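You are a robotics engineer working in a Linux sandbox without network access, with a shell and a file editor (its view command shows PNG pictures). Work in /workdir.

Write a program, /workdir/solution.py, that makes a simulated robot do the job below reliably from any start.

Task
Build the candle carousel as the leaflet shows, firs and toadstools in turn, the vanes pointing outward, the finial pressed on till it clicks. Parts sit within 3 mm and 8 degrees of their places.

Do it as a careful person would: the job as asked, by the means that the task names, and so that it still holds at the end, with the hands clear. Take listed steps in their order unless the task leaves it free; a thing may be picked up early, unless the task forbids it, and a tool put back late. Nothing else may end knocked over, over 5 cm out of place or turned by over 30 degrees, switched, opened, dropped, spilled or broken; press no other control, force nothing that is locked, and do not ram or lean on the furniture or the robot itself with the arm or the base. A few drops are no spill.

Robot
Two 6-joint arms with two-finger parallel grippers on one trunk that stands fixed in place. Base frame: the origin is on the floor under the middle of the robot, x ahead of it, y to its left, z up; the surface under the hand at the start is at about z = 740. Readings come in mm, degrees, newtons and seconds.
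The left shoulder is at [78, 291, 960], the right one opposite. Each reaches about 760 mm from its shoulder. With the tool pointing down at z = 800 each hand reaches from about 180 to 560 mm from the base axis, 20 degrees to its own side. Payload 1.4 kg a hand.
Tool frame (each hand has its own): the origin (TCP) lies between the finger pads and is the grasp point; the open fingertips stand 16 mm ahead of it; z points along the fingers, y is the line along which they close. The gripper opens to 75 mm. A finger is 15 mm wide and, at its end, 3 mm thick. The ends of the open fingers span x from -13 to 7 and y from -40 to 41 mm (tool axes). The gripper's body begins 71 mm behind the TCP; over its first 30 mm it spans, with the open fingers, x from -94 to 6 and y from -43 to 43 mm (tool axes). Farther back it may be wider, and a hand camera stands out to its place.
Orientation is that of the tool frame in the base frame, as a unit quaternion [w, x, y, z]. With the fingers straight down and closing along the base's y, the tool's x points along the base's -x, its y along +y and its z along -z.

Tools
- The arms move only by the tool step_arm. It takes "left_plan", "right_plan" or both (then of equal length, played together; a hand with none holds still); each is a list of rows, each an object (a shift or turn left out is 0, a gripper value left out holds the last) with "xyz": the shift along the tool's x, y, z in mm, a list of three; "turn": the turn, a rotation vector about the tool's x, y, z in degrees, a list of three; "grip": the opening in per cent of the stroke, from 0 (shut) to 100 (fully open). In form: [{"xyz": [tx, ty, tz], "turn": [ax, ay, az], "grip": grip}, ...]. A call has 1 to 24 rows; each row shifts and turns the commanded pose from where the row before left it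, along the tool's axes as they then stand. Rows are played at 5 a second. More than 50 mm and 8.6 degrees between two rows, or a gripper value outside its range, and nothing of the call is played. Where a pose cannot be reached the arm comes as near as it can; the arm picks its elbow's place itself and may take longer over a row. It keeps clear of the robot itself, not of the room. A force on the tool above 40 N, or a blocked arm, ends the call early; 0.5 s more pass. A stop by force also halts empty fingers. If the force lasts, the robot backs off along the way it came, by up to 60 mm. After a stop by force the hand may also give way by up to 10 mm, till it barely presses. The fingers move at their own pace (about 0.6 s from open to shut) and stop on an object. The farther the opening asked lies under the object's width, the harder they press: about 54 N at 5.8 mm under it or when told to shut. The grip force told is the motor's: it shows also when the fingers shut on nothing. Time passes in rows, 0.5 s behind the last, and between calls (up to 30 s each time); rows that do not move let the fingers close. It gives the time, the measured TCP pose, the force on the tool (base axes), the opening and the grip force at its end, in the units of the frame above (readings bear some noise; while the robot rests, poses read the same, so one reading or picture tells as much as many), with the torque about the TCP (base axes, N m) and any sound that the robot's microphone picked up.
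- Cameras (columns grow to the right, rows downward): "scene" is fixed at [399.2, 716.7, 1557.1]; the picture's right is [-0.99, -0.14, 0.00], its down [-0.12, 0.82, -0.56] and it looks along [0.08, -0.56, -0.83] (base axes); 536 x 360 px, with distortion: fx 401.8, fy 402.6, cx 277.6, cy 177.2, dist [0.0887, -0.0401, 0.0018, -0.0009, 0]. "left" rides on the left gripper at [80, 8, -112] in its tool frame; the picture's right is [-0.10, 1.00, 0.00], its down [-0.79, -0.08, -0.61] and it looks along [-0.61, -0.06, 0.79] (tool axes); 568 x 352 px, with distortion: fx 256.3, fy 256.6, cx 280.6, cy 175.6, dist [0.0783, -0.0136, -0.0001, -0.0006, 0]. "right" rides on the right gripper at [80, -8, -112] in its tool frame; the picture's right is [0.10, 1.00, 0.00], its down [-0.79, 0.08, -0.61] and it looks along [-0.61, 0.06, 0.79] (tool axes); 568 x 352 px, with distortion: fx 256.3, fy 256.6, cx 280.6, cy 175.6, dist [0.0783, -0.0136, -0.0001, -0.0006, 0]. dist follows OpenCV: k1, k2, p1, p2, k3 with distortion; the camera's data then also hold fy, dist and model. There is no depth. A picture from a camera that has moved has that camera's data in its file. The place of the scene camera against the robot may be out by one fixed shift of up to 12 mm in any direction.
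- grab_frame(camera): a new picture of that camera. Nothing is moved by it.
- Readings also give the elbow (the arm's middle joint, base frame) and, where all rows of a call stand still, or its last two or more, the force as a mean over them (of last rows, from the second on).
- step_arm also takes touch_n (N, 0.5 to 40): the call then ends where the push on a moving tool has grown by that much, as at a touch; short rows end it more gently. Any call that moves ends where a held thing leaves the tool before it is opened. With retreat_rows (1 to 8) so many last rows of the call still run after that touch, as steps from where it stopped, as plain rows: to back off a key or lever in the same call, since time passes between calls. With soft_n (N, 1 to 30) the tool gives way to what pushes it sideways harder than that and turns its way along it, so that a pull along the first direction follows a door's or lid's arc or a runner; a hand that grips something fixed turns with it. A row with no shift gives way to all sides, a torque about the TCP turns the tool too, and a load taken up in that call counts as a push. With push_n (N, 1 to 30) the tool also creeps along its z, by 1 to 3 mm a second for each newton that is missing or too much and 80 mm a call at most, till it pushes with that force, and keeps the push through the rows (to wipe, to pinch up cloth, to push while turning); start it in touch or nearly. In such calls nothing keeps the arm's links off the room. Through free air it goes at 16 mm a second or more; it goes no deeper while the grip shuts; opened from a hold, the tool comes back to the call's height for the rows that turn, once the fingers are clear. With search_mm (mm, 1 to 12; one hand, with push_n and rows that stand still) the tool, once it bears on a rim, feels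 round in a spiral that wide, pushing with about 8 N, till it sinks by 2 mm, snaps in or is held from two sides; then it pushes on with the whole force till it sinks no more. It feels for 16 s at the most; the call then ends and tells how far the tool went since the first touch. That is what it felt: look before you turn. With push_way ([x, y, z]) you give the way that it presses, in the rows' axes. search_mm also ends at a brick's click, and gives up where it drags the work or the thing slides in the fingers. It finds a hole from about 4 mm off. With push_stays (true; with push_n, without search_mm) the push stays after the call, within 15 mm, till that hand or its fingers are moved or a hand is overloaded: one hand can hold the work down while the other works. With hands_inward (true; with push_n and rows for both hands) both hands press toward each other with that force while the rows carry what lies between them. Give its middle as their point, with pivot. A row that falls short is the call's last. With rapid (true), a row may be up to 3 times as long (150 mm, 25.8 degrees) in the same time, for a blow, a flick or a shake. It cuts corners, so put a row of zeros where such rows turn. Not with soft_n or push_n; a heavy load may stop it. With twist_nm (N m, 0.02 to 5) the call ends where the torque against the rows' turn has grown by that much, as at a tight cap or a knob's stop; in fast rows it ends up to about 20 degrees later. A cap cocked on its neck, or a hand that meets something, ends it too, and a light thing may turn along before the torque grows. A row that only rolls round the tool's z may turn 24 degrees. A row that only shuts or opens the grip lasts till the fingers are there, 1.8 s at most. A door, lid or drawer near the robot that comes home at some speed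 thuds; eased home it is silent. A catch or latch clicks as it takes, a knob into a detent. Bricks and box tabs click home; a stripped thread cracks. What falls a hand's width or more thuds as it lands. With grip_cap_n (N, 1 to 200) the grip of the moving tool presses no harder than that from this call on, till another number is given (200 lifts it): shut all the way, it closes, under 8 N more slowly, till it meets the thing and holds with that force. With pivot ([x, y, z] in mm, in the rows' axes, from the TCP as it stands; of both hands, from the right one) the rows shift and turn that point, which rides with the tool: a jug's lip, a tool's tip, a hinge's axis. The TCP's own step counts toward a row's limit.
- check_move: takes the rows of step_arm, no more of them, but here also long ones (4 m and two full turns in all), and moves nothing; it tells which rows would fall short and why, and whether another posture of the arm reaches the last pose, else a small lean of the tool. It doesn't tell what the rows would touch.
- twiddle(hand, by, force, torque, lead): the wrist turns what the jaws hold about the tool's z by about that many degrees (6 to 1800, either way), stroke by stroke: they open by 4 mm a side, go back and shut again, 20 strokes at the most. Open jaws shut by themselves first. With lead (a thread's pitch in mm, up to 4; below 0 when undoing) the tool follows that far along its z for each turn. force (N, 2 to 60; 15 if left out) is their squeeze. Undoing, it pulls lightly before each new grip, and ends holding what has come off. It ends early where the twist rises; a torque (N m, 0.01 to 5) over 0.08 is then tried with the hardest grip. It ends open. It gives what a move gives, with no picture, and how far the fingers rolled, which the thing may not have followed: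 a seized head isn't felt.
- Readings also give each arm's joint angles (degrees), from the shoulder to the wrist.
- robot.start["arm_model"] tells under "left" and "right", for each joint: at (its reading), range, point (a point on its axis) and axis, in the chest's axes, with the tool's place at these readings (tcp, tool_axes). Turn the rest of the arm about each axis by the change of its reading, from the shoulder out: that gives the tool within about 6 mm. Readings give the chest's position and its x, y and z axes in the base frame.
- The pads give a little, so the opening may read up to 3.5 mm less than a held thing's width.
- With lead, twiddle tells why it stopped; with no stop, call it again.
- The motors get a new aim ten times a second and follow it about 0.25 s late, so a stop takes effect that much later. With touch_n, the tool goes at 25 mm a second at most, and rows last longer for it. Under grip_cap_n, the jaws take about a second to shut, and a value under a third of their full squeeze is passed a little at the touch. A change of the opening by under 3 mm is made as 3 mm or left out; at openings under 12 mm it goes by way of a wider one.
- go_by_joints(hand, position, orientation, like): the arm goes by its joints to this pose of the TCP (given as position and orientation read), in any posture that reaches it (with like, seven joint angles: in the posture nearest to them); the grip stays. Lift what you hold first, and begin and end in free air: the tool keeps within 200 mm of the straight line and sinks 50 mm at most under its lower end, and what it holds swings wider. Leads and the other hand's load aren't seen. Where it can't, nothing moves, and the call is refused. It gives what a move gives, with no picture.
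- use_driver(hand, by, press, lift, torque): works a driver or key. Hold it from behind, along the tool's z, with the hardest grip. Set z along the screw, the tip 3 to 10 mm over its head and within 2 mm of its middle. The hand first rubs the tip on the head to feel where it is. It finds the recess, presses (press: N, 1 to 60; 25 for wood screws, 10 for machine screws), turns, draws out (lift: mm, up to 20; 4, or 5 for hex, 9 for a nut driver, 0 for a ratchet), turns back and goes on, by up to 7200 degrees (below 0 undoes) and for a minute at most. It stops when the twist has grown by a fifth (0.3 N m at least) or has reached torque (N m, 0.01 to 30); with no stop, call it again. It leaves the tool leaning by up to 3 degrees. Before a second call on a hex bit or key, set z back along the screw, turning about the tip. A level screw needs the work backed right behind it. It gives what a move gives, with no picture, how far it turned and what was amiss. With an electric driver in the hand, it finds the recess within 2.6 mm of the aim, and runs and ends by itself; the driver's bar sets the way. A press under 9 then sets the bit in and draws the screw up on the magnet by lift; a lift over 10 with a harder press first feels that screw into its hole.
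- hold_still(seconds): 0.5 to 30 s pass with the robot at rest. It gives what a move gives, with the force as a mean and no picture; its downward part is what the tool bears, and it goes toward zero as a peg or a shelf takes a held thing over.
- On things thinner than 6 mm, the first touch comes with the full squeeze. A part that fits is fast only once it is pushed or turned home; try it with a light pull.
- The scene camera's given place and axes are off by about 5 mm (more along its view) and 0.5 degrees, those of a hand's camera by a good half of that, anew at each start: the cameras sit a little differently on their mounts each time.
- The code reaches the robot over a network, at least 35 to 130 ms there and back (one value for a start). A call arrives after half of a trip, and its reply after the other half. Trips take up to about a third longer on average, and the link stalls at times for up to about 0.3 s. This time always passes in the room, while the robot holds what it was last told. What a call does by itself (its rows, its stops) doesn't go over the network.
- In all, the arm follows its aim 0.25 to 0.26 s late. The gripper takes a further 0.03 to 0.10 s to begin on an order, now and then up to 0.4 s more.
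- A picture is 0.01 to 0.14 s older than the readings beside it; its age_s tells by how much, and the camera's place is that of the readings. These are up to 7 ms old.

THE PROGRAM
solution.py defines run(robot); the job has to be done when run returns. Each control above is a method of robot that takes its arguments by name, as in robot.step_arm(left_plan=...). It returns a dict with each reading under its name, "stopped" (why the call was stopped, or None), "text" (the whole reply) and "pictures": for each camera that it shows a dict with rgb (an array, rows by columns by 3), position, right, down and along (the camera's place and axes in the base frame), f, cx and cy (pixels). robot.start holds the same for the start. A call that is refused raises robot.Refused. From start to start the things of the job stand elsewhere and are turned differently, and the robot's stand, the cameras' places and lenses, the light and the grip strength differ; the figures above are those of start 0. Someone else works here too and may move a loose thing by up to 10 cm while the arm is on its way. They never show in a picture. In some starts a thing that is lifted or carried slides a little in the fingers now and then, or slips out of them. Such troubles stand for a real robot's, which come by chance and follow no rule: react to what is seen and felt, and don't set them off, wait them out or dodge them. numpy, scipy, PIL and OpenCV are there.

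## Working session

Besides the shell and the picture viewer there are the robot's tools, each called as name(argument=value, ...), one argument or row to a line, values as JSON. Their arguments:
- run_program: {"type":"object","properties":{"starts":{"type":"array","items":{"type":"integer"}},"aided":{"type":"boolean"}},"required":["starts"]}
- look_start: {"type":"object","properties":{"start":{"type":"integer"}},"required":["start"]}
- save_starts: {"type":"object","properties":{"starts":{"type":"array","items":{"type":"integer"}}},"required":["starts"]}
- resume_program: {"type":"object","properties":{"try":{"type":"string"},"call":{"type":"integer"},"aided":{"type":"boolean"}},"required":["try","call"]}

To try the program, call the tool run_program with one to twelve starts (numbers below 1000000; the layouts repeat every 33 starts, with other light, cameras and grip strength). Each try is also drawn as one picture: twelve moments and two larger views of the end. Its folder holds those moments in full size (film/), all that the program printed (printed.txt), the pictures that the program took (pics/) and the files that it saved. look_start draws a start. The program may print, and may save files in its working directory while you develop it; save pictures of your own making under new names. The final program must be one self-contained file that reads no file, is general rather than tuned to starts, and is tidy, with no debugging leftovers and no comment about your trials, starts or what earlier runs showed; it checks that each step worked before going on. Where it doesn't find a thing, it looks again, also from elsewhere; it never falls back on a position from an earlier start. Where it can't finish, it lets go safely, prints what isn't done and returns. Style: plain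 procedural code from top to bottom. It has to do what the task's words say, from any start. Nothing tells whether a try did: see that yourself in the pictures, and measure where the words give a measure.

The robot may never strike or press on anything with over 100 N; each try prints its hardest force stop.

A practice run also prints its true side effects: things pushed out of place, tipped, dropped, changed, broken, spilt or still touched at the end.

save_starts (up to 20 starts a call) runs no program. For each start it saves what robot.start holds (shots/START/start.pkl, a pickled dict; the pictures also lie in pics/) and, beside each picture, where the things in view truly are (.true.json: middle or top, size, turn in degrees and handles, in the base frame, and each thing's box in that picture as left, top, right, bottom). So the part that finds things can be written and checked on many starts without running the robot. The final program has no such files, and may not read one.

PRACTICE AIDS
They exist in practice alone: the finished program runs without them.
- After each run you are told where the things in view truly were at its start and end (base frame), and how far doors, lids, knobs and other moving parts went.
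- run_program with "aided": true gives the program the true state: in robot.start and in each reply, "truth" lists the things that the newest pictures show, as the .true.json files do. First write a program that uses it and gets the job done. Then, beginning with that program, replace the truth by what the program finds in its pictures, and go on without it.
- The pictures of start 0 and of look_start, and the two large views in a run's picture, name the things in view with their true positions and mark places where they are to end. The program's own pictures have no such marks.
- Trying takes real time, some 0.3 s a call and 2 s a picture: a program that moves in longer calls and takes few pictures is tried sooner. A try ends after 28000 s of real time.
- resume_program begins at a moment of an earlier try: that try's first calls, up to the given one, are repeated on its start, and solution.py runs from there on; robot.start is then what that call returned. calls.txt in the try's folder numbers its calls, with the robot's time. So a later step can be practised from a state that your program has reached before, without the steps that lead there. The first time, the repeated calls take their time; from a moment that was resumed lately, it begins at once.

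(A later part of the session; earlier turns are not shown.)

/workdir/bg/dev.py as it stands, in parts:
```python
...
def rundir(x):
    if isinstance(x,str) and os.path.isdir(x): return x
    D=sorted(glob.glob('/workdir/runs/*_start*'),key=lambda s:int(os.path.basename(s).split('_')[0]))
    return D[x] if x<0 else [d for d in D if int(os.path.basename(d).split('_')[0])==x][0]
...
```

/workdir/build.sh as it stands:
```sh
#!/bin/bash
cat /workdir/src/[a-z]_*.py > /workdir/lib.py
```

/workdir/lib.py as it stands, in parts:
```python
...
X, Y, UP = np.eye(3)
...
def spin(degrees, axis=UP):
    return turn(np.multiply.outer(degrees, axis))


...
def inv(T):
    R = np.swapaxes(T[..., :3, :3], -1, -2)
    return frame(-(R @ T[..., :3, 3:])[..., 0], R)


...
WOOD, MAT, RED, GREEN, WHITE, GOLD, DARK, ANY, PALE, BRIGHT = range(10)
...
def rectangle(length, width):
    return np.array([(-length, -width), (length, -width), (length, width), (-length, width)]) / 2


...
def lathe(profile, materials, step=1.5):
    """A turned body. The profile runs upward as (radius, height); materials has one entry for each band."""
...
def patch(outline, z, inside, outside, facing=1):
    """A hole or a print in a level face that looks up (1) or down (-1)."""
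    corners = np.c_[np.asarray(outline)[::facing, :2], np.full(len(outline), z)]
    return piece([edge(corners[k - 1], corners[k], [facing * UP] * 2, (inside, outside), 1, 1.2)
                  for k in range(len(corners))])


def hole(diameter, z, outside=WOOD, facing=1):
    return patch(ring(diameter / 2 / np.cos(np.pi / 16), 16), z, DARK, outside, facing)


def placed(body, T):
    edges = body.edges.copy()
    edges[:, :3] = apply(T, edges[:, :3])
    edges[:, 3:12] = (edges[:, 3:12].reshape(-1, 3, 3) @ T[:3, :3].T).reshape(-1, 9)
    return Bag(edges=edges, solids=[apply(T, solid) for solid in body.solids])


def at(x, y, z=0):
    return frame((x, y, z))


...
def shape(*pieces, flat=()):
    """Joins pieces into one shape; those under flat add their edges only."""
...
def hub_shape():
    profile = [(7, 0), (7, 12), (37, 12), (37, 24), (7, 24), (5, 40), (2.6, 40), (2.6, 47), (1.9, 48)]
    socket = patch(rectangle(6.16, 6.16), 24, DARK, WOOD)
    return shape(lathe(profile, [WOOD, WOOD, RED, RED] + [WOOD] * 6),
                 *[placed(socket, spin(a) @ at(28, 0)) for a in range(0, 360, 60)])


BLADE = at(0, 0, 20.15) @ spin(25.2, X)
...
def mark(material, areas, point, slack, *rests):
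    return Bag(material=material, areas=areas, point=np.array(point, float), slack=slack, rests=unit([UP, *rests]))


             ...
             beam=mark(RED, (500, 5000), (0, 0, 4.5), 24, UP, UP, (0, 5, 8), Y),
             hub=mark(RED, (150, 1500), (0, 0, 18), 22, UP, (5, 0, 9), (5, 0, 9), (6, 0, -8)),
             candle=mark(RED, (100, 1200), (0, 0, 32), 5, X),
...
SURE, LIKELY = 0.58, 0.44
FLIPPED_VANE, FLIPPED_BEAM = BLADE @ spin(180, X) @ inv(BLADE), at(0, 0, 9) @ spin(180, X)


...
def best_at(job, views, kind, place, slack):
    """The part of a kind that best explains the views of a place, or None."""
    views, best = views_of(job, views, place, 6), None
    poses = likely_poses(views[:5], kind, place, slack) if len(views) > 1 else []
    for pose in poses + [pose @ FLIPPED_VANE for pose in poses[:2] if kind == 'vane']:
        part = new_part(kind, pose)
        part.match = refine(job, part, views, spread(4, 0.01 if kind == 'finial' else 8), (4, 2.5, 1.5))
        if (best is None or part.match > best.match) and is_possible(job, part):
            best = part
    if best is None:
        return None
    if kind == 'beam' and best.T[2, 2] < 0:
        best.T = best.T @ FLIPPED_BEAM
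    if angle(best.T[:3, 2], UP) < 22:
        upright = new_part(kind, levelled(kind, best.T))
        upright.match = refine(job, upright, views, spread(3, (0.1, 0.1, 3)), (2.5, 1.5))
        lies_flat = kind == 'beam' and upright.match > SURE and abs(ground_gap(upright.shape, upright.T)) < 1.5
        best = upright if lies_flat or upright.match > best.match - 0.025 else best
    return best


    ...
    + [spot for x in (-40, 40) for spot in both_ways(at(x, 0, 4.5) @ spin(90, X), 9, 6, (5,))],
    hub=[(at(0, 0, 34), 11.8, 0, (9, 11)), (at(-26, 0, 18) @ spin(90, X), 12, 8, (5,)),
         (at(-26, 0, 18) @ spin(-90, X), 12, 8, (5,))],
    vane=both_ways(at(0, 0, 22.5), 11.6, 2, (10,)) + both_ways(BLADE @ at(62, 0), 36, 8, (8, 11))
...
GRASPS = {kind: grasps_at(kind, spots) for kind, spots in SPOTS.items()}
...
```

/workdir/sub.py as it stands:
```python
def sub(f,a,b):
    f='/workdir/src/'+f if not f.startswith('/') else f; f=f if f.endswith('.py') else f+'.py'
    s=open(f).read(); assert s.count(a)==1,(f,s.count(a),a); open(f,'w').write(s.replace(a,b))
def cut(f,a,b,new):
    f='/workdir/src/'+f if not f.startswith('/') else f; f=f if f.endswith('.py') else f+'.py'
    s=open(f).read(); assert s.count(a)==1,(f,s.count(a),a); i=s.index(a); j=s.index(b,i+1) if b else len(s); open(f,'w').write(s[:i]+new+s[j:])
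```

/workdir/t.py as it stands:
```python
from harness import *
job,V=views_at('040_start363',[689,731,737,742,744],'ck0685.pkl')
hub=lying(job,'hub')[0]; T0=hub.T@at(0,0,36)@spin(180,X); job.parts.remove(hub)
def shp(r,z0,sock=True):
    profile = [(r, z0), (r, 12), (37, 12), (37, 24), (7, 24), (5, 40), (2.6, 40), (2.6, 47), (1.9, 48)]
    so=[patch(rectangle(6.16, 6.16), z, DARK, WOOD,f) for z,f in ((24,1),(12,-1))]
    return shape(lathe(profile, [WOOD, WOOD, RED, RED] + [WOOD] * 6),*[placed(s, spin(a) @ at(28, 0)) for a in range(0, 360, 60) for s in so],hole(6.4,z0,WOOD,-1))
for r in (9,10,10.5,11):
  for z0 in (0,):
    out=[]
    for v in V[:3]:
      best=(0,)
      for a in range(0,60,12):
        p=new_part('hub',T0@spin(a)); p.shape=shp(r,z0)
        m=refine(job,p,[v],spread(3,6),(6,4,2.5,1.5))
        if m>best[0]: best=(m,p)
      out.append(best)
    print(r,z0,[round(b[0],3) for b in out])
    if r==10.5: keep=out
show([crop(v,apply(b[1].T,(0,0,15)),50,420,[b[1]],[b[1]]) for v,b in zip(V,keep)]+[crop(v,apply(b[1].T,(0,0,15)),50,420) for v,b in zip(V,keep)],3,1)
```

```bash
cd /workdir; cat src/e_move.py src/d_arm.py
```

```text
# ---------------------------------------------------------------- keeping clear of things

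def thinned(points, step):
    """Fewer of a gripper's points: so far apart near the fingertips, and wider with the distance from them."""
    level = np.round(np.log2(1 + norm(points) / 30))[:, None]
    return points[np.unique(np.c_[np.round(points / step / 2 ** level), level], axis=0, return_index=True)[1]]


GRIPPER = RANDOM.permutation([(*point, side) for side, body in ((-1, FINGERS[-1]), (1, FINGERS[1]), (0, PALM))
                              for point in thinned(body.skin, 2.5)])
ARM_RADIUS = 55
STAND_POINTS = skin([block((80, 166), (-430, 430), (800, 860))], 8)


def leaflet_on(ends, back):
    """A search tree over the face of the leaflet, from the two ends of its foot and the way it leans."""
    along, up = grid(np.linspace(0, 1, 80), np.arange(0, 300, 6))
    return cKDTree(ends[0] + np.outer(along, ends[1] - ends[0]) + np.outer(up, UP + 0.33 * back))


def gripper_points(gap, stride=1):
    """Points on a gripper with one gap or several, and how much room each of them needs."""
    points, sides = GRIPPER[::stride, :3], GRIPPER[::stride, 3:]
    return points + np.multiply.outer(gap, sides / 2 * Y), 1.5 + norm(points) / 16


def body_points(hand, q, gap, load=None, stride=1):
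    """Points on a hand, its load and (the last ten) its arm for rows of joints, and the room that each needs."""
    points, needs = gripper_points(gap, stride)
    load = np.zeros((0, 3)) if load is None else load[::stride]
    _, elbow, _, wrist, tool = (nudged(hand.origin, hand.errors[6:]) @ link for link in links(q + hand.errors[:6]))
    groups = [apply(tool @ hand.fix, points), apply(tool @ hand.fix, load),
              apply(elbow, np.outer(np.linspace(0, 1, 7), FOREARM)), apply(wrist, block(0, 0, (0, 45, 80)))]
    return np.concatenate(groups, 1), np.r_[needs, [1.5] * len(load), [ARM_RADIUS] * 10]


def own_room(q):
    """How much room the hand and its camera have beside their own upper arm and its foot."""
    shoulder, *_, tool = links(q)
    points = apply(inv(shoulder) @ tool, [(104, 24, -122), (104, -24, -122), (0, 0, 10)])
    beside_arm = norm(points - np.clip(points[..., 2:], -80, UPPER_ARM) * UP) - ARM_RADIUS
    points = apply(tool, block((72, 104), (-24, 24), -122))
    return np.minimum(beside_arm.min(-1), norm(points - np.clip(points[..., 2:], -100, 30) * UP).min(-1) - 66)


def stand_room(q, gap, stride):
    """How much room the hand has before the stand as the robot reckons it, which goes by the read joints."""
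    x, _, z = np.moveaxis(apply(links(q)[-1], gripper_points(gap, stride)[0]), -1, 0)
    return np.hypot(np.maximum(x - 106, 0), np.maximum(abs(z + 130) - 30, 0)).min(-1) - 6


def floor_height(points):
    """The height of the mat, or of the table beside it."""
    x, y = points[..., 0], points[..., 1]
    return np.where((x > MAT_X[0] - 3) & (x < MAT_X[1] + 3) & (abs(y) < MAT_Y[1] + 3), 0, TABLE_Z)


def surroundings(job, hand, ignore=(), partner=(0,)):
    """Search trees over what a hand must not touch, each with the extra room it needs.

    The other arm counts where it is, lowered by each of the heights under partner; with none, it and its load don't.
    """
    second = other(job, hand)
    ignore = [*ignore, hand.held, None if partner else second.held]
    things = [apply(world(part), part.shape.skin) for part in job.parts if part not in ignore]
    fixed = [KIT.skin[KIT.skin[:, 2] > 1], job.leaflet.data, apply(job.stand.T, STAND_POINTS)]
    clouds = [(np.concatenate(fixed + things), 0)]
    if partner:
        points = body_points(second, second.q[None], second.gap)[0] - np.outer(partner, UP)[:, None]
        clouds += [(points[:, :-10].reshape(-1, 3), 28), (points[:, -10:].reshape(-1, 3), ARM_RADIUS + 20)]
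    return [Bag(tree=cKDTree(cloud, balanced_tree=False), extra=extra, low=cloud.min(0), high=cloud.max(0))
            for cloud, extra in clouds]


def room(around, points, needs, enough=10):
    """For each row of points the least room, up to enough, that they have beyond their needs."""
    spare = points[..., 2] - floor_height(points) - (needs - 2)
    for cloud in around:
        reach = needs + cloud.extra + enough
        near = ((points > cloud.low - reach[:, None]) & (points < cloud.high + reach[:, None])).all(-1)
        for group in (near & (needs < 6), near & (needs >= 6) & (needs < 30), near & (needs >= 30)):
            if group.any():
                column = np.nonzero(group)[1]
                distance = cloud.tree.query(points[group], distance_upper_bound=reach[column].max())[0]
                spare[group] = np.minimum(spare[group], distance - needs[column] - cloud.extra)
    return np.minimum(spare.min(-1), enough)


def room_at(hand, around, q, gap, load=None, stride=1, enough=10):
    """The least room that an arm has, for each row of its joints."""
    return np.min([room(around, *body_points(hand, q, gap, load, stride), enough), own_room(q),
                   stand_room(q, gap, stride)], 0)


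def load_points(hand):
    return None if hand.held is None else apply(hand.held.T, hand.held.shape.skin[::3])


def between(a, b, step):
    """Rows of joints from a to b, about so many mm apart at the hand, that start and end gently."""
    poses = links(a + np.linspace(0, 1, 9)[:, None] * (b - a))[-1]
    steps = offset(poses[:-1], poses[1:])
    length = 8 * np.maximum(norm(steps[:, :3]), 5 * norm(steps[:, 3:])).max()
    share = np.linspace(0, 1, int(1.5 * length / step) + 2)[1:, None]
    return a + share ** 2 * (3 - 2 * share) * (b - a)


# ---------------------------------------------------------------- moving

def record(job, reply):
    for hand in job.hands:
        hand.q = solve_joints(inv(hand.foot) @ read_pose(reply, hand.name))
        hand.gap, hand.force = reply[hand.name + '_finger_gap'], np.array(reply[hand.name + '_force'])
        hand.tool = node(tool_pose(hand))
        if hand.held is not None:
            hand.held.parent = hand.tool
    return reply


def forget(job, part):
    """Drops a part, and what it carries, from the known ones, and notes where to look for it."""
    for rider in riders(job, part):
        forget(job, rider)
    job.parts.remove(part)
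    job.last_seen = apply(world(part), part.shape.middle)
    for hand in job.hands:
        hand.held = None if hand.held is part else hand.held


def riders(job, wheel):
    return [part for part in job.parts if part.parent is wheel]


def regain(job, hand):
    """Gives the arm a known aim again, just above where it stands, after a call that ended early."""
    aim = joints_for(hand, at(0, 0, 3) @ tool_pose(hand))
    hand.aim = np.clip(aim if joint_room(aim) > -4 else hand.q, *(JOINT_LIMITS + (1, -1)).T)
    pose = hand.foot @ links(hand.aim)[-1]
    x, y, z, w = Rotation.from_matrix(pose[:3, :3]).as_quat().tolist()
    try:
        record(job, job.robot.go_by_joints(hand=hand.name, position=pose[:3, 3].tolist(), orientation=[w, x, y, z]))
    except job.robot.Refused:
        hand.aim = hand.q.copy()


def row_size(a, b):
    """The step between two rows of joints, as a share of the longest that is allowed."""
    step = offset(links(a)[-1], links(b)[-1])
    return max(norm(step[:3]) / 47, norm(step[3:]) / 8.1)


def play(job, hand, path):
    """Commands rows of joints. Returns whether they were all played."""
    if not np.isfinite(path).all():
        return False
    path = [np.clip(q, *(JOINT_LIMITS + (-4, 4)).T) for q in path]
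    path = [q for a, b in zip([hand.aim, *path], path)
            for q in np.linspace(a, b, 2 if row_size(a, b) < 1 else int(1.3 * row_size(a, b)) + 2)[1:]]
    for first in range(0, len(path), 24):
        poses = links(np.array([hand.aim, *path[first:first + 24]]))[-1]
        steps = inv(poses[:-1]) @ poses[1:]
        plan = [dict(xyz=step[:3, 3].tolist(), turn=turn_vector(step).tolist()) for step in steps]
        reply = record(job, job.robot.step_arm(**{hand.name + '_plan': plan}))
        hand.aim = np.array(path[first + len(plan) - 1])
        job.clicked |= 'snap' in reply['text'] or 'click' in reply['text']
        job.unsure |= 'thud' in reply['text']
        if reply['stopped'] or 'out of reach' in reply['text']:
            DEBUG('STOP', hand.name, reply['stopped'], odd(reply))  #DEV
            regain(job, hand)
            return False
    return True


def waysides(hand, q):
    """Rows of joints by which a hand may leave a pose, or come to it."""
    tool = tool_pose(hand, q)
    outward = unit(tool[:3, 3] * (1, 1, 0))
    poses = [at(0, 0, lift) @ tool for lift in (50, 100, 170)] + [at(0, 0, 20) @ tool @ at(0, 0, -60)]
    poses += [frame(40 * outward + 60 * UP) @ tool, frame(50 * outward + 10 * UP) @ tool]
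    tucked = [q + share * (np.r_[q[0], REST[1:]] - q) for share in (0.4, 1)]
    return [q] + [way for way in [*joints_for(hand, np.array(poses)), *tucked] if joint_room(way) > -2]


def way_out(hand, q, spare):
    """Rows of joints that lead from a pose to ever more room, found by trying short moves at random."""
    chain = [q]
    for size in (8, 14, 24, 40, 50):
        tool, here = tool_pose(hand, chain[-1]), spare(chain[-1][None], 30)[0]
        drift = RANDOM.dirichlet((1, 1), 80) @ [UP, -tool[:3, 2]]
        steps = RANDOM.normal(size=(80, 6)) * size * (0.5, 0.5, 0.5, 0.2, 0.2, 0.2) + np.c_[size * drift, 0 * drift]
        rows = joints_for(hand, nudged(tool, steps))
        rows = rows[(joint_room(rows) > min(-2, joint_room(q))) & (here < 30)]
        roomiest = rows[np.argsort(-spare(rows, 60, 5))[:6]] if len(rows) else []
        chain += next(([row] for row in roomiest if spare(between(chain[-1], row, 8), 30).min() > here - 0.7), [])
    return chain


def free_way(hand, start, goal, spare, growth):
    """Corners of a short way on which the room grows by so much per mm from its ends, or None."""
    ends, known = np.array([start, goal]), {}
    least = spare(ends)

    def is_free(a, b):
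        path = between(a, b, 18)
        distances = norm(links(path)[-1][:, None, :3, 3] - links(ends)[-1][:, :3, 3])
        wanted = np.minimum(14, (least + growth * distances).min(1))
        return all((spare(path[k::4]) >= wanted[k::4] - 1).all() for k in range(min(4, len(path))))

    ways = [[start, a, b, goal] for a in waysides(hand, start) for b in waysides(hand, goal)]
    ways += [[start, a, REST * (hand.side * share, 1, 1, 1, 1, 1), b, goal] for _, a, b, _ in ways for share in (-3, 1)]
    for way in sorted(ways, key=lambda way: norm(np.diff(way, axis=0)).sum() + 5 * len(way)):
        legs = {(a.tobytes(), b.tobytes()): (a, b) for a, b in zip(way, way[1:]) if norm(a - b) > 1e-6}
        for key, leg in legs.items():
            if key not in known and all(known.get(key, True) for key in legs):
                known[key] = is_free(*leg)
        if all(known.get(key, False) for key in legs):
            return [b for a, b in legs.values()]
    return None


def route(job, hand, goal, around=None):
    """Corners of a free way from where the hand is to the goal's joints, or None. Tight ends are left first."""
    around, load = around or surroundings(job, hand), load_points(hand)

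    def spare(q, enough=15, stride=1):
        return room_at(hand, around, q, hand.gap, load, stride, enough)

    for growth, escape in ((0.25, False), (0.25, True), (0.1, False), (0.1, True), (0.1, True)):
        out, back = (way_out(hand, end, spare) if escape else [end] for end in (hand.q, goal))
        way = free_way(hand, out[-1], back[-1], spare, growth)
        if way is not None:
            DEBUG('route', growth, escape, spare(np.array([hand.q, goal])), len(out), len(way), len(back), quiet=growth > .2)  #DEV
            return [*out[1:], *way, *back[-2::-1]]
    DEBUG('no route', spare(np.array([hand.q, goal])), hand.q, goal)  #DEV
    return None


REST = np.array([8.0, -18, 12, 75, 0, 0])


def follow(job, hand, corners, step=36):
    path = [q for a, b in zip([hand.aim, *corners], corners) for q in between(a, b, step)]
    return play(job, hand, path)


def travel(job, hand, goal):
    """Goes to the goal's joints by a free way."""
    corners = route(job, hand, goal) if joint_room(goal) > -4 else None
    if corners is None or not follow(job, hand, corners):
        hand.shunned.append(np.nan_to_num(goal))
        raise Blocked(f'the {hand.name} hand did not get to its goal')


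def visit(job, hand, goals, partner=(0,)):
    """Goes to the first of many rows of joints that has room and a free way to it. Returns whether there was one."""
    around = surroundings(job, hand, partner=partner)
    roomy = (q for q in goals if room_at(hand, around, q[None], hand.gap, load_points(hand), 1, 15)[0] > 14)
    for _, goal in zip(range(6), roomy):
        corners = route(job, hand, goal, around)
        if corners is not None and follow(job, hand, corners):
            return True
    return False


def mirrored(hand, q):
    """The joints of a hand for a posture that is given for the left one."""
    return q * (hand.side, 1, 1, 1, 1, 1)


def at_rest(hand):
    return norm(hand.aim - mirrored(hand, REST)) < 1


def rest(job, hand):
    hand.fix = np.eye(4)
    if not at_rest(hand):
        travel(job, hand, mirrored(hand, REST))


def untangle(job):
    """Takes the hands to rest by turns. One that has no free way there yet gives way as far as it can."""
    job.blocked = False
    for hand in 4 * job.hands:
        if not at_rest(hand):
            hand.fix = np.eye(4)
            visit(job, hand, [mirrored(hand, REST), *waysides(hand, hand.q)[:0:-1]])


def set_grip(job, hand, gap):
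    record(job, job.robot.step_arm(**{hand.name + '_plan': [dict(grip=float(np.clip(gap / 0.75, 0, 100)))]}))


LAG = np.array([0.25, 0.5, 0.45, 0.35, 0.4, 0.3])
SHAKE = np.array([0.3, 0.7, -0.5, 0.5, -0.45, 0.35])


def line_to(hand, goal, rows, pivot=(0, 0, 0)):
    """Rows of joints that take the tool straight to a pose."""
    start = tool_pose(hand)
    return joints_for(hand, nudged(start, np.linspace(0, 1, rows + 1)[1:, None] * offset(start, goal, pivot), pivot))


def glide(job, hand, goal, step=8, tremble=0, slack=4):
    """Moves straight to a pose, with each joint aimed ahead by what its friction makes it lag."""
    way = offset(tool_pose(hand), goal)
    path = line_to(hand, goal, int(max(norm(way[:3]), 4 * norm(way[3:])) / step) + 2)
    if joint_room(path).min() < -slack:
        return False
    return play(job, hand, shaken(path + LAG * np.clip((path[-1] - hand.q) / 0.15, -1, 1), tremble, 0))


def shaken(path, first, last):
    """A path with a fading tremble on it, which frees the joints from their friction."""
    sizes = np.minimum(np.linspace(first, last, len(path)), 0.95 / row_size(path[0] - SHAKE, path[0] + SHAKE))
    return path + (sizes * (-1) ** np.arange(len(path)))[:, None] * SHAKE


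def run_up(hand, goal, way, tremble):
    """Rows of joints that tremble a way off a pose and then come to it briskly, which ends alike each time."""
    line = joints_for(hand, frame(np.outer(np.linspace(1, 0, 4 if norm(way) < 15 else 7), way)) @ goal)
    if joint_room(line).min() < -4:
        raise Setback(f'the {hand.name} hand cannot reach its goal')
    lead = LAG * np.clip((line[-1] - line[0]) / 0.15, -1, 1)
    return np.r_[line[:1], shaken(np.tile(line[0], (23 - len(line), 1)), tremble, 1), line[:1], line[1:] + lead]


def sink(job, hand, depth, rows, tremble=0):
    """Lowers the hand's aim, so that it pushes on where it can't follow."""
    change = joints_for(hand, at(0, 0, -depth) @ tool_pose(hand)) - hand.q
    path = hand.aim + np.linspace(0, 1, rows + 1)[1:, None] * change
    ending = shaken(np.tile(path[-1], (8, 1)), tremble, 0) if tremble else path[:0]
    if joint_room(path[-1]) < -9 or not play(job, hand, np.r_[shaken(path, tremble, tremble), ending]):
        raise Setback(f'the {hand.name} hand was stopped on its way down')


STIFFNESS = np.array([80, 80, 80, 10, 10, 10]) * np.pi / 180


def strain_for(q, force):
    """How many degrees beyond where they stand the joints are aimed to push straight down with a force."""
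    heights = links(q[..., None, :] + 0.01 * np.eye(7, 6, -1))[-1][..., 2, 3]
    return force * np.degrees(heights[..., :1] - heights[..., 1:]) / 10 / STIFFNESS


def press(job, hand, easy, force):
    """From an easy aim, pushes straight down with a force for a second, trembling, and eases off again."""
    path = easy + np.outer(np.r_[1:5, [5] * 6, 4:-1:-1] / 5, strain_for(hand.q, force))
    if joint_room(path).min() < -9:
        raise Setback(f'the {hand.name} hand cannot push any harder')
    play(job, hand, shaken(path, 2.8, 0))


# ---------------------------------------------------------------- the arms
# Joints are counted from the pose with the upper arm upright and the rest pointing straight ahead.

JOINT_LIMITS = np.array([(-115, 115), (-75, 110), (-60, 79), (-83, 83), (-72, 72), (-112, 112)])
UPPER_ARM, FOREARM, WRIST_LINK = 264.0, np.array([245.0, 0, 60]), 74.0
FLANGE = at(166.3, 0, -44) @ spin(90, Y)


def links(q):
    """The frames of the shoulder, the elbow, the forearm's end, the wrist and the tool on the arm's foot."""
    shoulder = spin(q[..., 0]) @ at(20, 0) @ spin(q[..., 1], Y)
    elbow = shoulder @ at(0, 0, UPPER_ARM) @ spin(q[..., 2], Y)
    end = elbow @ frame(FOREARM) @ spin(q[..., 3], Y)
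    wrist = end @ at(WRIST_LINK, 0) @ spin(q[..., 4])
    return shoulder, elbow, end, wrist, wrist @ spin(q[..., 5], X) @ FLANGE


def solve_joints(tool):
    """The joint angles for poses of the tool on the arm's foot; NaN where the arm is too short."""
    wrist = tool @ inv(FLANGE)
    x, y, z = np.moveaxis(wrist[..., :3, 3], -1, 0)
    heading = np.arctan2(y, x)
    R = spin(-np.degrees(heading)) @ wrist
    slope = np.arctan2(-R[..., 2, 0], R[..., 0, 0])
    out, up = np.hypot(x, y) - 20 - WRIST_LINK * np.cos(slope), z + WRIST_LINK * np.sin(slope)
    length = norm(FOREARM)
    with np.errstate(invalid='ignore'):
        bend = np.arccos((out ** 2 + up ** 2 - UPPER_ARM ** 2 - length ** 2) / (2 * UPPER_ARM * length))
    lean = np.arctan2(out, up) - np.arctan2(length * np.sin(bend), UPPER_ARM + length * np.cos(bend))
    elbow = bend - np.arctan2(FOREARM[0], FOREARM[2])
    return np.degrees(np.stack([heading, lean, elbow, slope - lean - elbow, np.arcsin(np.clip(R[..., 1, 0], -1, 1)),
                                np.arctan2(-R[..., 1, 2], R[..., 1, 1])], -1))


def joint_room(q):
    """How many degrees the tightest joint has left; below zero where the pose is out of reach."""
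    return np.nan_to_num(np.minimum(q - JOINT_LIMITS[:, 0], JOINT_LIMITS[:, 1] - q).min(-1), nan=-99)


def read_pose(reply, name):
    w, x, y, z = reply[name + '_orientation']
    return frame(reply[name + '_position'], Rotation.from_quat([x, y, z, w]).as_matrix())


def new_hand(start, name, side):
    """All that is known about one arm.

    q and aim are its read and its commanded joints; origin is its foot in the kit's frame; errors are the offsets
    of its joints and of that origin, learned from the sightings of the kit; fix is what the last sighting left over.
    """
    picture = start['pictures'][name]
    axes = Rotation.from_matrix(np.transpose([picture['right'], picture['down'], picture['along']])).as_matrix()
    foot = frame(np.add(start['chest position'], (60, 300 * side, 0)))
    q = solve_joints(inv(foot) @ read_pose(start, name))
    return Bag(name=name, side=side, foot=foot, q=q, aim=q.copy(), gap=start[name + '_finger_gap'], held=None,
               mount=inv(read_pose(start, name)) @ frame(picture['position'], axes), origin=at(-480, -70, -749) @ foot,
               errors=np.zeros(12), doubt=np.diag(ERROR_SPREAD ** 2), sightings=[], fix=np.eye(4),
               shunned=[], setbacks=0, greys=[np.array([-0.015, 0.035, -0.02])])


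# ---------------------------------------------------------------- where the hands truly are

ERROR_SPREAD = np.array([3, 3, 3, 3, 3, 3, 60, 60, 15, 0.4, 0.4, 5])
UNEXPLAINED = np.diag([1.0] * 3 + [0.22] * 3) ** 2


def modelled_pose(hand, q, errors):
    return nudged(hand.origin, errors[..., 6:]) @ links(q + errors[..., :6])[-1]


def tool_pose(hand, q=None):
    return modelled_pose(hand, hand.q if q is None else q, hand.errors) @ hand.fix


def joints_for(hand, tool):
    return solve_joints(inv(nudged(hand.origin, hand.errors[6:])) @ tool @ inv(hand.fix)) - hand.errors[:6]


def error_slopes(hand, q):
    """The modelled poses for rows of joints, and how they change with each of the arm's errors."""
    poses = modelled_pose(hand, q[:, None], hand.errors + 0.01 * np.eye(13, 12, -1))
    return poses[:, 0], np.swapaxes(offset(poses[:, :1], poses[:, 1:]), 1, 2) / 0.01


def normal_equations(hand, sightings, scale):
    """The weight and the pull that sightings put on the arm's errors. Those far off the scale count less."""
    q, tools, weights = map(np.array, zip(*sightings))
    poses, slopes = error_slopes(hand, q)
    misses = offset(poses, tools)
    trust = weights / (1 + np.einsum('ni,nij,nj->n', misses, weights, misses) / scale)[:, None, None]
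    return np.einsum('nia,nij,njb->ab', slopes, trust, slopes), np.einsum('nia,nij,nj->a', slopes, trust, misses)


def notice_shift(hand):
    """If the last three sightings agree that the mat has been pushed, moves the older ones along with it."""
    weight, pull = normal_equations(hand, hand.sightings[-3:], np.inf)
    level = np.diag([0] * 6 + [1, 1, 0, 0, 0, 1])
    shift = np.linalg.solve(level @ weight @ level + np.diag([0.003] * 11 + [0.2]), level @ pull)
    if shift @ pull > 120:
        DEBUG('SHIFT', hand.name, shift[6:], round(shift @ pull))  #DEV
        move = nudged(hand.origin, (hand.errors + shift)[6:]) @ inv(nudged(hand.origin, hand.errors[6:]))
        hand.sightings[:-3] = [(q, move @ tool, weight) for q, tool, weight in hand.sightings[:-3]]
        hand.errors = hand.errors + shift


def learn_errors(hand, tool, weight):
    """Adds a sighting of the tool's true pose and fits the arm's errors to all sightings."""
    hand.sightings.append((hand.q, tool, weight @ np.linalg.inv(np.eye(6) + UNEXPLAINED @ weight)))
    if len(hand.sightings) > 15:
        notice_shift(hand)
    for _ in range(3):
        weight, pull = normal_equations(hand, hand.sightings, 200)
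        hand.doubt = np.linalg.inv(weight + np.diag(ERROR_SPREAD ** -2.0))
        hand.errors = hand.errors + hand.doubt @ (pull - hand.errors / ERROR_SPREAD ** 2)
    hand.fix = inv(modelled_pose(hand, hand.q, hand.errors)) @ tool


def other(job, hand):
    return next(h for h in job.hands if h is not hand)


def gripper_nodes(hand, tool, doubt, palm=PALM):
    fingers = [node(at(0, side * hand.gap / 2), tool, FINGERS[side], doubt=doubt) for side in (-1, 1)]
    return [*fingers, node(np.eye(4), tool, palm, doubt=doubt)]
```

```bash
cd /workdir; export OMP_NUM_THREADS=1 OPENBLAS_NUM_THREADS=1; python3 - <<'E'
s=open('dev.py').read()
s=s.replace("    if isinstance(x,str) and os.path.isdir(x): return x\n","    if isinstance(x,str): return x if os.path.isdir(x) else '/workdir/runs/'+x\n")
open('dev.py','w').write(s)
E
ls runs | tail -8; timeout 550 python3 t.py; cat src/f_look.py
```

```text
039_start348
040_start353
040_start358
040_start363
040_start368
040_start373
040_start378
040_start383
9 0 [np.float64(0.548), np.float64(0.034), np.float64(0.006)]
10 0 [np.float64(0.571), np.float64(0.031), np.float64(0.006)]
10.5 0 [np.float64(0.597), np.float64(0.029), np.float64(0.007)]
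11 0 [np.float64(0.602), np.float64(0.029), np.float64(0.008)]


# ---------------------------------------------------------------- looking

def ramp(value, low, high):
    return np.clip((value - low) / (high - low), 0, 1)


def colour_maps(view):
    """How much each pixel looks like each material, from 0 to 255. The mat's colour serves as the neutral grey."""
    r, g, b = cv2.split(np.log(view.image + 4) - np.float32(np.median(view.hand.greys, 0)))
    red = ramp(r - 2 * g + b, 0.08, 0.3) * ramp(r - g, 0.15, 0.35)
    green, gold = ramp(2 * g - r - b, 0.12, 0.35) * (1 - ramp(r - g, 0.05, 0.22)), ramp(g - b, 0.4, 0.75)
    warm, plain, anything = ramp(r - b, 0.08, 0.25), (1 - red) * (1 - green), np.ones_like(r)
    wood, white = warm * plain * (1 - ramp(g - b, 0.5, 0.9)), plain * (1 - ramp(g - b, 0.1, 0.3))
    pale = plain * (1 - ramp(r - b, 0.22, 0.38))
    bright = pale * ramp(g - np.median(g[g > 3.5]), 0, 0.2)
    maps = (wood, plain * (1 - warm), red, green, white, gold, anything, anything, pale, bright)
    return np.uint8(255 * np.array(maps))


def mat_colours(job, view):
    """A list with the logarithm of the mat's colour in a view; it is empty where too little of the mat shows."""
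    points = block(np.arange(-200, 110, 14), np.arange(-390, 391, 14), 0)
    seen = apply(inv(world(view.camera)), points)
    uv = project(view, seen)
    good = in_picture(view, uv) & (seen[:, 2] > 50)
    good[good] = in_sight(eye(view), points[good], [*view.blockers, job.kit])
    if good.sum() < 100:
        return []
    logs = np.log(sample(view.image, uv[good][None])[0] + 4)
    return [np.median(logs - logs.mean(1, keepdims=True), 0)]


def take_picture(job, hand):
    picture = job.robot.grab_frame(camera=hand.name)['pictures'][hand.name]
    tool, second = hand.tool, other(job, hand)
    return Bag(hand=hand, tool=tool, camera=node(hand.mount, tool), likeness=None, ridges=None, marks=[],
               rgb=picture['rgb'], image=cv2.GaussianBlur(picture['rgb'].astype(np.float32), (0, 0), 0.6),
               size=np.array(picture['rgb'].shape[1::-1]),
               focal=np.array([picture['f'], picture.get('fy', picture['f'])]),
               centre=np.array([picture['cx'], picture['cy']]), distortion=np.array(picture.get('dist', np.zeros(5))),
               blockers=[*gripper_nodes(hand, tool, 1.2, BODY), *gripper_nodes(second, second.tool, 3.5), job.stand])


def fit_mount(hand, views):
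    """Finds where the camera sits on the gripper from the outlines of the fingers."""
    tool = node(np.eye(4))
    camera = node(hand.mount, tool)
    pairs = []
    for view in views:
        fingers = [node(finger.T, tool, finger.shape) for finger in view.blockers[:2]]
        pairs += [(Bag(**{**vars(view), 'camera': camera, 'blockers': fingers, 'likeness': None}), f) for f in fingers]
    fit(pairs, [loose(camera, spread(3, 0.15))], [], (8, 5, 3, 2, 1.5))
    hand.mount = camera.T


def mat_pattern(cell):
    """The kit as seen from above: 1 for wood, -1 for the mat and 0 where either may be."""
    x, y = np.meshgrid(np.arange(-330, 331, cell), np.arange(-330, 331, cell))
    pattern = np.where((x > MAT_X[0]) & (x < MAT_X[1]) & (abs(y) < 260), -1, 0)
    wood = cKDTree(KIT.skin[KIT.skin[:, 2] > 3, :2]).query(np.dstack([x, y]), distance_upper_bound=cell)[0] < cell
    return np.where(wood, 2, pattern).astype(np.float32)


def mask_of(view, bodies, width=7):
    mask = np.zeros(view.rgb.shape[:2], np.uint8)
    for body in bodies:
        to_camera = inv(world(view.camera)) @ world(body)
        for solid in body.shape.solids:
            points = apply(to_camera, solid)
            if (points[:, 2] > 5).all():
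                cv2.fillConvexPoly(mask, cv2.convexHull(project(view, points).round().astype(np.int32)), 1)
    return cv2.dilate(mask, np.ones((width, width), np.uint8)) > 0


def search_kit(hand, view, cell=6):
    """Finds the kit anywhere in a view, and sets the arm's origin and the view's tool pose by it."""
    red, _, blue = np.moveaxis(view.image, 2, 0)
    warmth = (red - blue) / (red + blue + 20)
    usable = ~mask_of(view, view.blockers[:3]) & (red + blue > 50)
    level = cv2.threshold(np.uint8(np.clip(warmth[usable], -0.2, 0.25) * 500 + 110), 0, 1, cv2.THRESH_OTSU)[0]
    woody = np.clip((warmth * 500 + 110 - level) / 25, -1, 1).astype(np.float32) * usable
    pattern = mat_pattern(cell)
    half = len(pattern) // 2
    xs, ys = np.arange(-100, 1150, cell), np.arange(-700, 800, cell)
    ground = np.dstack([*np.meshgrid(xs, ys), np.full((len(ys), len(xs)), 760)])
    best = (-np.inf,)
    for tilt in np.transpose(grid((-4, 0, 4), (-4, 0, 4))):
        tool = nudged(hand.foot @ links(hand.q)[-1], np.r_[0, 0, 0, tilt, 0])
        points = apply(inv(tool @ hand.mount), ground)
        uv = project(view, points)
        plan = sample(woody, uv) * (in_picture(view, uv) & (points[..., 2] > 50))
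        for yaw in range(-39, 40, 3):
            turned = cv2.warpAffine(pattern, cv2.getRotationMatrix2D((half, half), -yaw, 1), pattern.shape)
            _, score, _, (i, j) = cv2.minMaxLoc(cv2.matchTemplate(plan.astype(np.float32), turned, cv2.TM_CCORR))
            best = max(best, (score, tool, at(xs[i + half], ys[j + half], 749) @ spin(yaw)), key=lambda b: b[0])
    hand.origin, view.tool.T = inv(best[2]) @ hand.foot, inv(best[2]) @ best[1]


def place_stand(job):
    """Places the robot's stand by where the hands truly are when they read a pose in front of it."""
    known = [hand for hand in job.hands if hand.sightings]
    read = np.array([at(300, 250 * hand.side, 880) @ pointing(0, 10) for hand in known])
    true = np.array([tool_pose(hand, solve_joints(inv(hand.foot) @ pose)) for hand, pose in zip(known, read)])
    ahead = np.cross(true[0, :3, 3] - true[1, :3, 3], UP) if len(known) == 2 else known[0].origin[:3, 0]
    heading = spin(np.degrees(np.arctan2(ahead[1], ahead[0])))
    job.stand.T = frame(true[:, :3, 3].mean(0)) @ heading @ frame(-read[:, :3, 3].mean(0))


def scene(job):
    return [job.kit, *job.parts]


def look(job, hand):
    """Takes a picture and finds from the kit in it where the camera truly was."""
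    view = take_picture(job, hand)
    if hand.sightings:
        slopes = error_slopes(hand, hand.q[None])[1][0]
        doubt = slopes @ hand.doubt @ slopes.T + 2 * UNEXPLAINED
    else:
        fit_mount(hand, [view])
        view.camera.T = hand.mount
        search_kit(hand, view)
        doubt = spread(20, 3)
    view.likeness = colour_maps(view)
    prior, fits = view.tool.T, []
    for widening in (1, 6):
        view.tool.T = prior
        unknown = loose(view.tool, widening * doubt)
        widths = [w for w in (18, 12, 8, 5, 3) if w < 7.5 * np.sqrt(widening * np.trace(doubt[3:, 3:]))] + [2, 1.2]
        marks = [part for part in job.parts if part.steady or widening > 1 and part.parent is None]
        lines, weight = fit([(view, body) for body in (job.kit, *marks)], [unknown], scene(job), widths)
        match, count = agreement(lines)
        fits.append(Bag(match=match * (count > 80), count=count, T=view.tool.T, weight=weight,
                        news=weight - unknown.weight))
        if match > 0.58 and count > 300:
            break
    best = max(fits, key=lambda fit: (fit.match - 0.3) * np.sqrt(fit.count))
    view.found = best.match > 0.45
    view.tool.T, view.doubt = (best.T, np.linalg.inv(best.weight)) if view.found else (prior, 3 * doubt)
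    DEBUG('look', hand.name, [(round(f.match, 2), f.count) for f in fits], offset(prior, view.tool.T), quiet=view.found)  #DEV
    if view.found:
        learn_errors(hand, best.T, best.news)
        place_stand(job)
    if view.found and len(hand.greys) < 12:
        hand.greys += mat_colours(job, view)
    return view


def pointing(heading, pitch, roll=0):
    """The tool's orientation: straight down, pitched forward, and headed so far to the left."""
    return spin(heading) @ spin(180 - np.asarray(pitch, float), Y) @ spin(roll)


def view_poses(hand, target, near, far, count=14000):
    """Many poses in reach from which the camera sees a target clear of its own fingers, and what it then sees."""
    heading, pitch, roll, distance, ahead, across = RANDOM.uniform(
        (-180, -10, -12, near, -0.75, -0.75), (180, 72, 12, far, -0.28, 0.75), (count, 6)).T
    tools = pointing(heading, pitch, roll)
    ways = np.einsum('nij,nj->ni', tools[:, :3, :3], unit(np.c_[ahead, across, np.ones(count)]))
    tools[:, :3, 3] = target - distance[:, None] * ways - apply(tools, hand.mount[:3, 3])
    q = joints_for(hand, tools)
    good = (joint_room(q) > 2) & ((ahead > -0.42) | (abs(across) > 0.3 + hand.gap / 170))
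    good[good] = own_room(q[good]) > 15
    base = apply(inv(tools[good] @ hand.mount), ring(90, 8, BASE_TOP))
    return Bag(q=q[good], ways=ways[good], distance=distance[good], across=abs(across[good]), tools=tools[good],
               base_hidden=(abs(base[..., :2]) > base[..., 2:] * (1.05, 0.65)).any(-1).mean(-1))


def go_and_look(job, hand, poses, cost, points, ignore=(), partner=(0,)):
    """Looks from the cheapest of the poses that is free, can be reached and has the points in sight, or gives None."""
    second = other(job, hand)
    bodies = [job.kit, job.stand, *[part for part in job.parts if part not in ignore],
              *gripper_nodes(second, second.tool, 3)]
    ranks = np.unique(np.geomspace(1, len(cost) + 1, 900).astype(int))[:-1] - 1
    goals = (poses.q[k] for k in np.argsort(cost)[ranks]
             if in_sight(apply(poses.tools[k], hand.mount[:3, 3]), points, bodies).mean() >= 0.7)
    return look(job, hand) if visit(job, hand, goals, partner) else None


def find_kit(job, hand):
    """Looks over the table from up high until the kit is found."""
    for heading, pitch in ((-25, 20), (-10, 30), (-40, 25), (-25, 8)):
        pose = at(320, 190 * hand.side, 1000) @ pointing(heading * hand.side, pitch)
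        follow(job, hand, [solve_joints(inv(hand.foot) @ pose)])
        view = look(job, hand)
        if view.found:
            return [view]
    raise Setback(f'the {hand.name} camera does not find the kit')


def look_at(job, hand, target, swing, near):
    """A slanting view of a place, from so many degrees round from the hand's shoulder, or None."""
    poses = view_poses(hand, target, near, near + 90)
    wanted = apply(spin(swing * hand.side), unit((target - hand.origin[:3, 3]) * (1, 1, 0))) * 0.6 - 0.8 * UP
    cost = angle(poses.ways, wanted) + 0.15 * poses.distance + 30 * poses.across + 99 * (poses.tools[:, 2, 3] < 200)
    there = [part for part in job.parts if norm((world(part)[:3, 3] - target)[:2]) < 90]
    return go_and_look(job, hand, poses, cost, target + ring(30, 6, 35), there)


def look_round(job, place, hand=None):
    """Views of a place, and of the table under it, from several sides."""
    hand = hand or min(job.hands, key=lambda hand: norm(hand.origin[:3, 3] - place) + 999 * bool(hand.held))
    rest(job, other(job, hand))
    target = np.r_[place[:2], min(0.6 * place[2], 100)]
    views = [look_at(job, hand, target, swing + RANDOM.uniform(-15, 15), 290) for swing in (-70, -25, 25, 70)]
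    return [view for view in views if view is not None and view.found]


def look_from(job, hand, part, point, way):
    """A near view of a point of a part, from as nearly the given direction as can be, or None."""
    poses = view_poses(hand, point, 170, 240)
    cost = angle(poses.ways, -way) + 0.2 * poses.distance + 20 * poses.across
    return go_and_look(job, hand, poses, cost, point + ring(4, 4) + 30 * way, [part])


def look_at_part(job, hand, part):
    """A list with a view in which nothing hides a part, if there is one."""
    rest(job, other(job, hand))
    middle = apply(world(part), part.shape.middle)
    poses = view_poses(hand, middle, 200, 340)
    cost = 0.2 * poses.distance + 30 * poses.across + 0.5 * abs(angle(poses.ways, -UP) - 55) + 25 * poses.base_hidden
    view = go_and_look(job, hand, poses, cost, middle + np.r_[ring(6, 4, -8), ring(6, 4, 8)], [part])
    return [view] if view is not None and view.found else []


SURVEY = np.array([(-20, 100, -10), (90, 120, 20), (90, 350, -15), (-40, 370, 25), (-150, 240, 45), (-200, 380, 70),
                   (-170, 120, 10), (-170, 350, -30), (0, 420, -50), (-60, 230, -45), (-200, 200, -80), (-225, 20, 20)])


def survey(job, hand, scatter):
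    """Views that cover this hand's half of the table from several sides."""
    views = [look_at(job, hand, np.array([x, y * hand.side, 0]), swing, 325)
             for x, y, swing in SURVEY + scatter * RANDOM.normal(size=SURVEY.shape)]
    rest(job, hand)
    return [view for view in views if view is not None and view.found]


def new_job(robot):
    job = Bag(robot=robot, kit=node(np.eye(4), shape=KIT), parts=[], last_seen=None, clicked=False, unsure=False,
              blocked=False, surveys=0, setbacks=0, early_picks=0, rightings=0,
              stand=node(at(-480, -70, -749), shape=STAND, doubt=6),
              leaflet=leaflet_on(block(170, (-380, 380), TABLE_Z), X),
              hands=[new_hand(robot.start, 'left', 1), new_hand(robot.start, 'right', -1)])
    record(job, robot.start)
    return job
```

View /workdir/v/a.png

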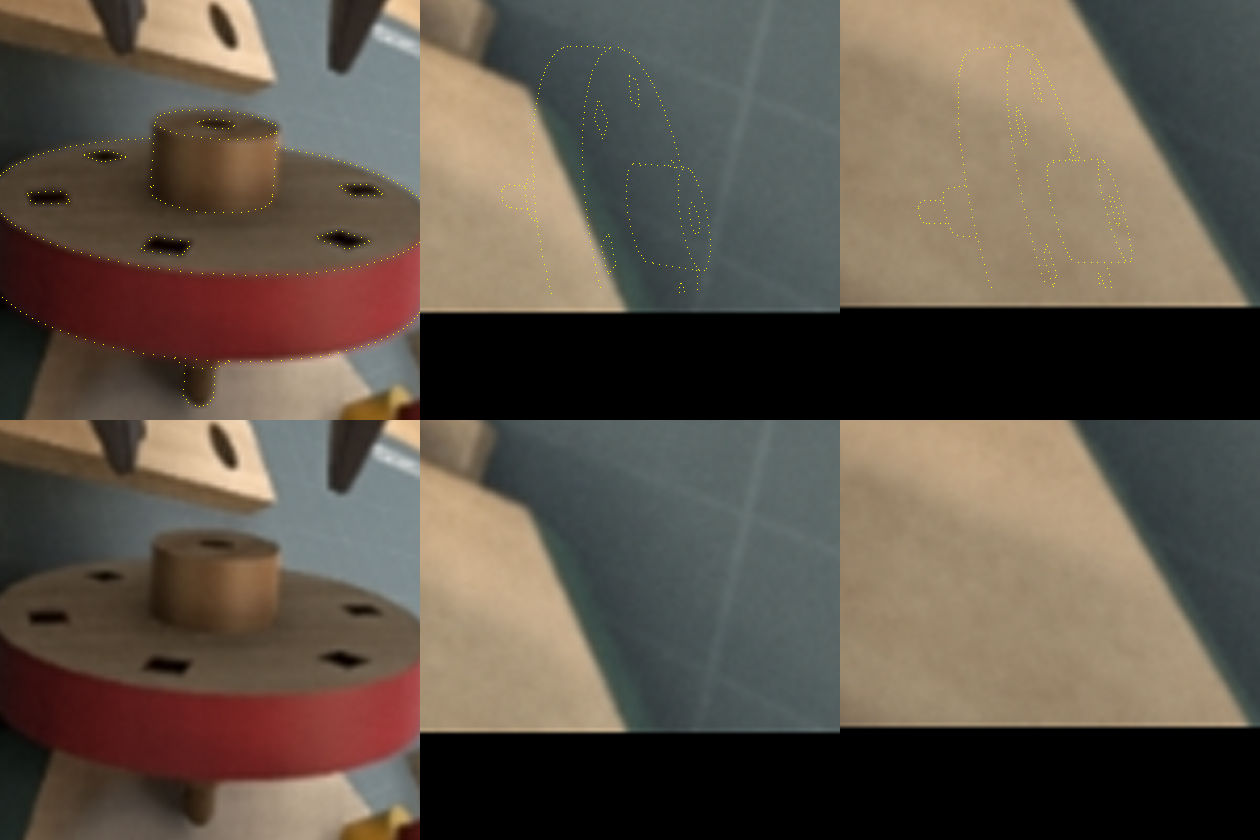

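```bash
cd /workdir; grep -v '^\.' runs/040_start363/log.txt | awk '$1>=600 && $1<=790' | cut -c1-170 | head -70
```

```text
 600 hold hub [(0.74)] 311 11.6 1 [-0.6 0.1 0.2 0.7 0.8 -0.2]
 600 -- 1029s cpu203 357MB 12 seated
 601 hold hub [(0.75)] 311 11.6 1 [-0. 0. 0. 0. 0. 0.]
 601 deliver hub left 0.3 None None
 605 hold hub [(0.71), (0.73)] 564 11.6 1 [-0.1 -0.1 0.3 0. 0.1 0.2]
 605 hold hub [(0.71), (0.74)] 563 11.6 1 [0. -0. -0. 0. 0. 0.]
 612 STOP left stopped in row 22 (left hand): the held thing left the tool; the commanded pose is now the measured one ['stopped in row 22 (left hand): the held thing lef
 613 SETBACK the hub was stopped over its place 
 613 -- 1049s cpu205 357MB 12 seated
 622 review 4 can 0.88/88 can 0.86/89 can 0.83/77 can 0.84/112 pil 0.73/208 pil 0.70/207 toa 0.79/88 toa 0.77/149 fir 0.68/224 tur 0.67/535 bea 0.87/749 fir 0.70/224
 622 -- 1058s cpu207 357MB 12 seated
 623 hold hub [(0.05)] 293 0.0 10 [0.1 -0.7 0.1 -1.6 3.4 1.7]
 623 SETBACK the hub is not in the left hand 
 623 -- 1059s cpu207 357MB 12 seated
 632 -- 1072s cpu212 357MB 12 seated
 644 look left [((0.0), 68), ((0.0), 68)] [0. 0. 0. 0. 0. 0.]
 685 survey 23 [] [('fir', (0.58))]
 685 -- 1127s cpu220 357MB 12 seated
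 685 fetch hub right 2 0.0 20 at[6.79 1.2 39.79] w11.8 tilt50 [-102. -21. 37.] 59
 689 before hub 0.65 302 True [-0.2 0.3 -0. 0.2 0.2 0.2]
 695 reached hub 0.9 [-0.6 -0.2 -0.7]
 696 gap 19.4 11.8
 698 SETBACK the fingers did not close well on the hub 
 698 -- 1145s cpu225 357MB 12 seated
 717 review 8 can 0.81/157 can 0.86/156 can 0.83/148 can 0.82/222 pil 0.70/329 pil 0.59/352 toa 0.70/157 toa 0.78/307 fir 0.65/408 tur 0.62/1230 bea 0.82/1312 fir 0.60/24
 717 -- 1167s cpu228 357MB 12 seated
 727 -- 1180s cpu231 357MB 12 seated
 727 fetch hub left 2 1.0 22 at[7.79 -0. 38.5 ] w11.8 tilt60 [-103. -20. 38.] 59
 731 before hub 0.53 237 True [-0.1 -0.1 0. 0.3 0.1 -0.3]
 737 reached hub 0.9 [-1.4 0. 0.4]
 738 gap 20.7 11.8
 740 SETBACK the fingers did not close well on the hub 
 740 -- 1200s cpu235 357MB 12 seated
 757 review 8 can 0.87/119 can 0.85/179 can 0.84/183 can 0.83/187 pil 0.72/327 pil 0.59/369 toa 0.72/179 toa 0.77/308 fir 0.64/383 tur 0.64/1163 bea 0.84/1358 fir 0.62/33
 757 -- 1217s cpu239 357MB 12 seated
 767 -- 1229s cpu241 357MB 12 seated
 767 fetch hub left 1 3.0 0 at[6.48 -2.36 39.79] w11.8 tilt50 [-102. -22. 37.] 59
 770 before hub 0.64 304 True [-0.5 -0. 0.7 0.6 -0.7 0.4]
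 776 reached hub 0.9 [0.2 1.8 0.9]
 777 gap 19.6 11.8
 779 SETBACK the fingers did not close well on the hub 
 779 -- 1248s cpu245 357MB 12 seated
```

```bash
cd /workdir; export OMP_NUM_THREADS=1 OPENBLAS_NUM_THREADS=1; cp -r src old/src_v2; python3 - <<'E'
from sub import *
sub('b_models','''    profile = [(7, 0), (7, 12), (37, 12), (37, 24), (7, 24), (5, 40), (2.6, 40), (2.6, 47), (1.9, 48)]
    socket = patch(rectangle(6.16, 6.16), 24, DARK, WOOD)
    return shape(lathe(profile, [WOOD, WOOD, RED, RED] + [WOOD] * 6),
                 *[placed(socket, spin(a) @ at(28, 0)) for a in range(0, 360, 60)])
''','''    profile = [(10.7, 0), (10.7, 12), (37, 12), (37, 24), (7, 24), (5, 40), (2.6, 40), (2.6, 47), (1.9, 48)]
    socket = [patch(rectangle(6.16, 6.16), z, DARK, WOOD, facing) for z, facing in ((24, 1), (12, -1))]
    return shape(lathe(profile, [WOOD, WOOD, RED, RED] + [WOOD] * 6), hole(6.4, 0, WOOD, -1),
                 *[placed(end, spin(a) @ at(28, 0)) for a in range(0, 360, 60) for end in socket])
''')
sub('g_find','''hub=mark(RED, (150, 1500), (0, 0, 18), 22, UP, (5, 0, 9), (5, 0, 9), (6, 0, -8)),''','''hub=mark(RED, (150, 1500), (0, 0, 18), 22, UP, (4, 0, 9), (4, 0, 9), (6, 0, -8), (6, 0, -8), X),''')
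sub('g_find','''FLIPPED_VANE, FLIPPED_BEAM = BLADE @ spin(180, X) @ inv(BLADE), at(0, 0, 9) @ spin(180, X)
''','''FLIPS = {kind: T @ spin(180, X) @ inv(T) for kind, T in
         dict(vane=BLADE, beam=at(0, 0, 4.5), hub=at(0, 0, 18), pillar=at(0, 0, 60), candle=at(0, 0, 30)).items()}
''')
sub('g_find','''[pose @ FLIPPED_VANE for pose in poses[:2] if kind == 'vane']''','''[pose @ FLIPS[kind] for pose in poses[:2] if kind in FLIPS]''')
sub('g_find','''best.T @ FLIPPED_BEAM''','''best.T @ FLIPS['beam']''')
sub('h_plan','''    hub=[(at(0, 0, 34), 11.8, 0, (9, 11)), (at(-26, 0, 18) @ spin(90, X), 12, 8, (5,)),
         (at(-26, 0, 18) @ spin(-90, X), 12, 8, (5,))],''','''    hub=[(at(0, 0, 34), 11.8, 0, (9, 11)), (at(0, 0, 4), 21.4, 6, (8, 10)),
         *[(at(-26, 0, 18) @ spin(a, X), 12, 8, (5,)) for a in (90, -90)]],''')
E
grep -n "FLIPPED" src/*.py; ./build.sh; cat > t.py <<'E'
from harness import *
import collections
print({k:len(g.T) for k,g in GRASPS.items()}, collections.Counter(GRASPS['hub'].width))
d=rundir('040_start363')
G=[int(l.split()[0]) for l in open(d+'/calls.txt') if 'grab_frame' in l]
print([g for g in G if 620<g<790])
E
python3 t.py
```

```text
{'turntable': 35, 'fir': 129, 'toadstool': 111, 'pillar': 98, 'candle': 174, 'beam': 270, 'hub': 88, 'vane': 476, 'finial': 540} Counter({np.float64(12.0): 34, np.float64(11.8): 29, np.float64(21.4): 25})
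[622, 623, 626, 628, 630, 632, 634, 636, 638, 640, 642, 644, 647, 649, 651, 653, 655, 657, 661, 663, 665, 667, 669, 671, 673, 675, 677, 679, 681, 684, 689, 692, 695, 702, 704, 706, 708, 711, 713, 715, 717, 721, 723, 725, 727, 731, 734, 737, 742, 744, 746, 748, 751, 753, 755, 757, 761, 763, 765, 767, 770, 773, 776, 781, 783, 785, 787]
```

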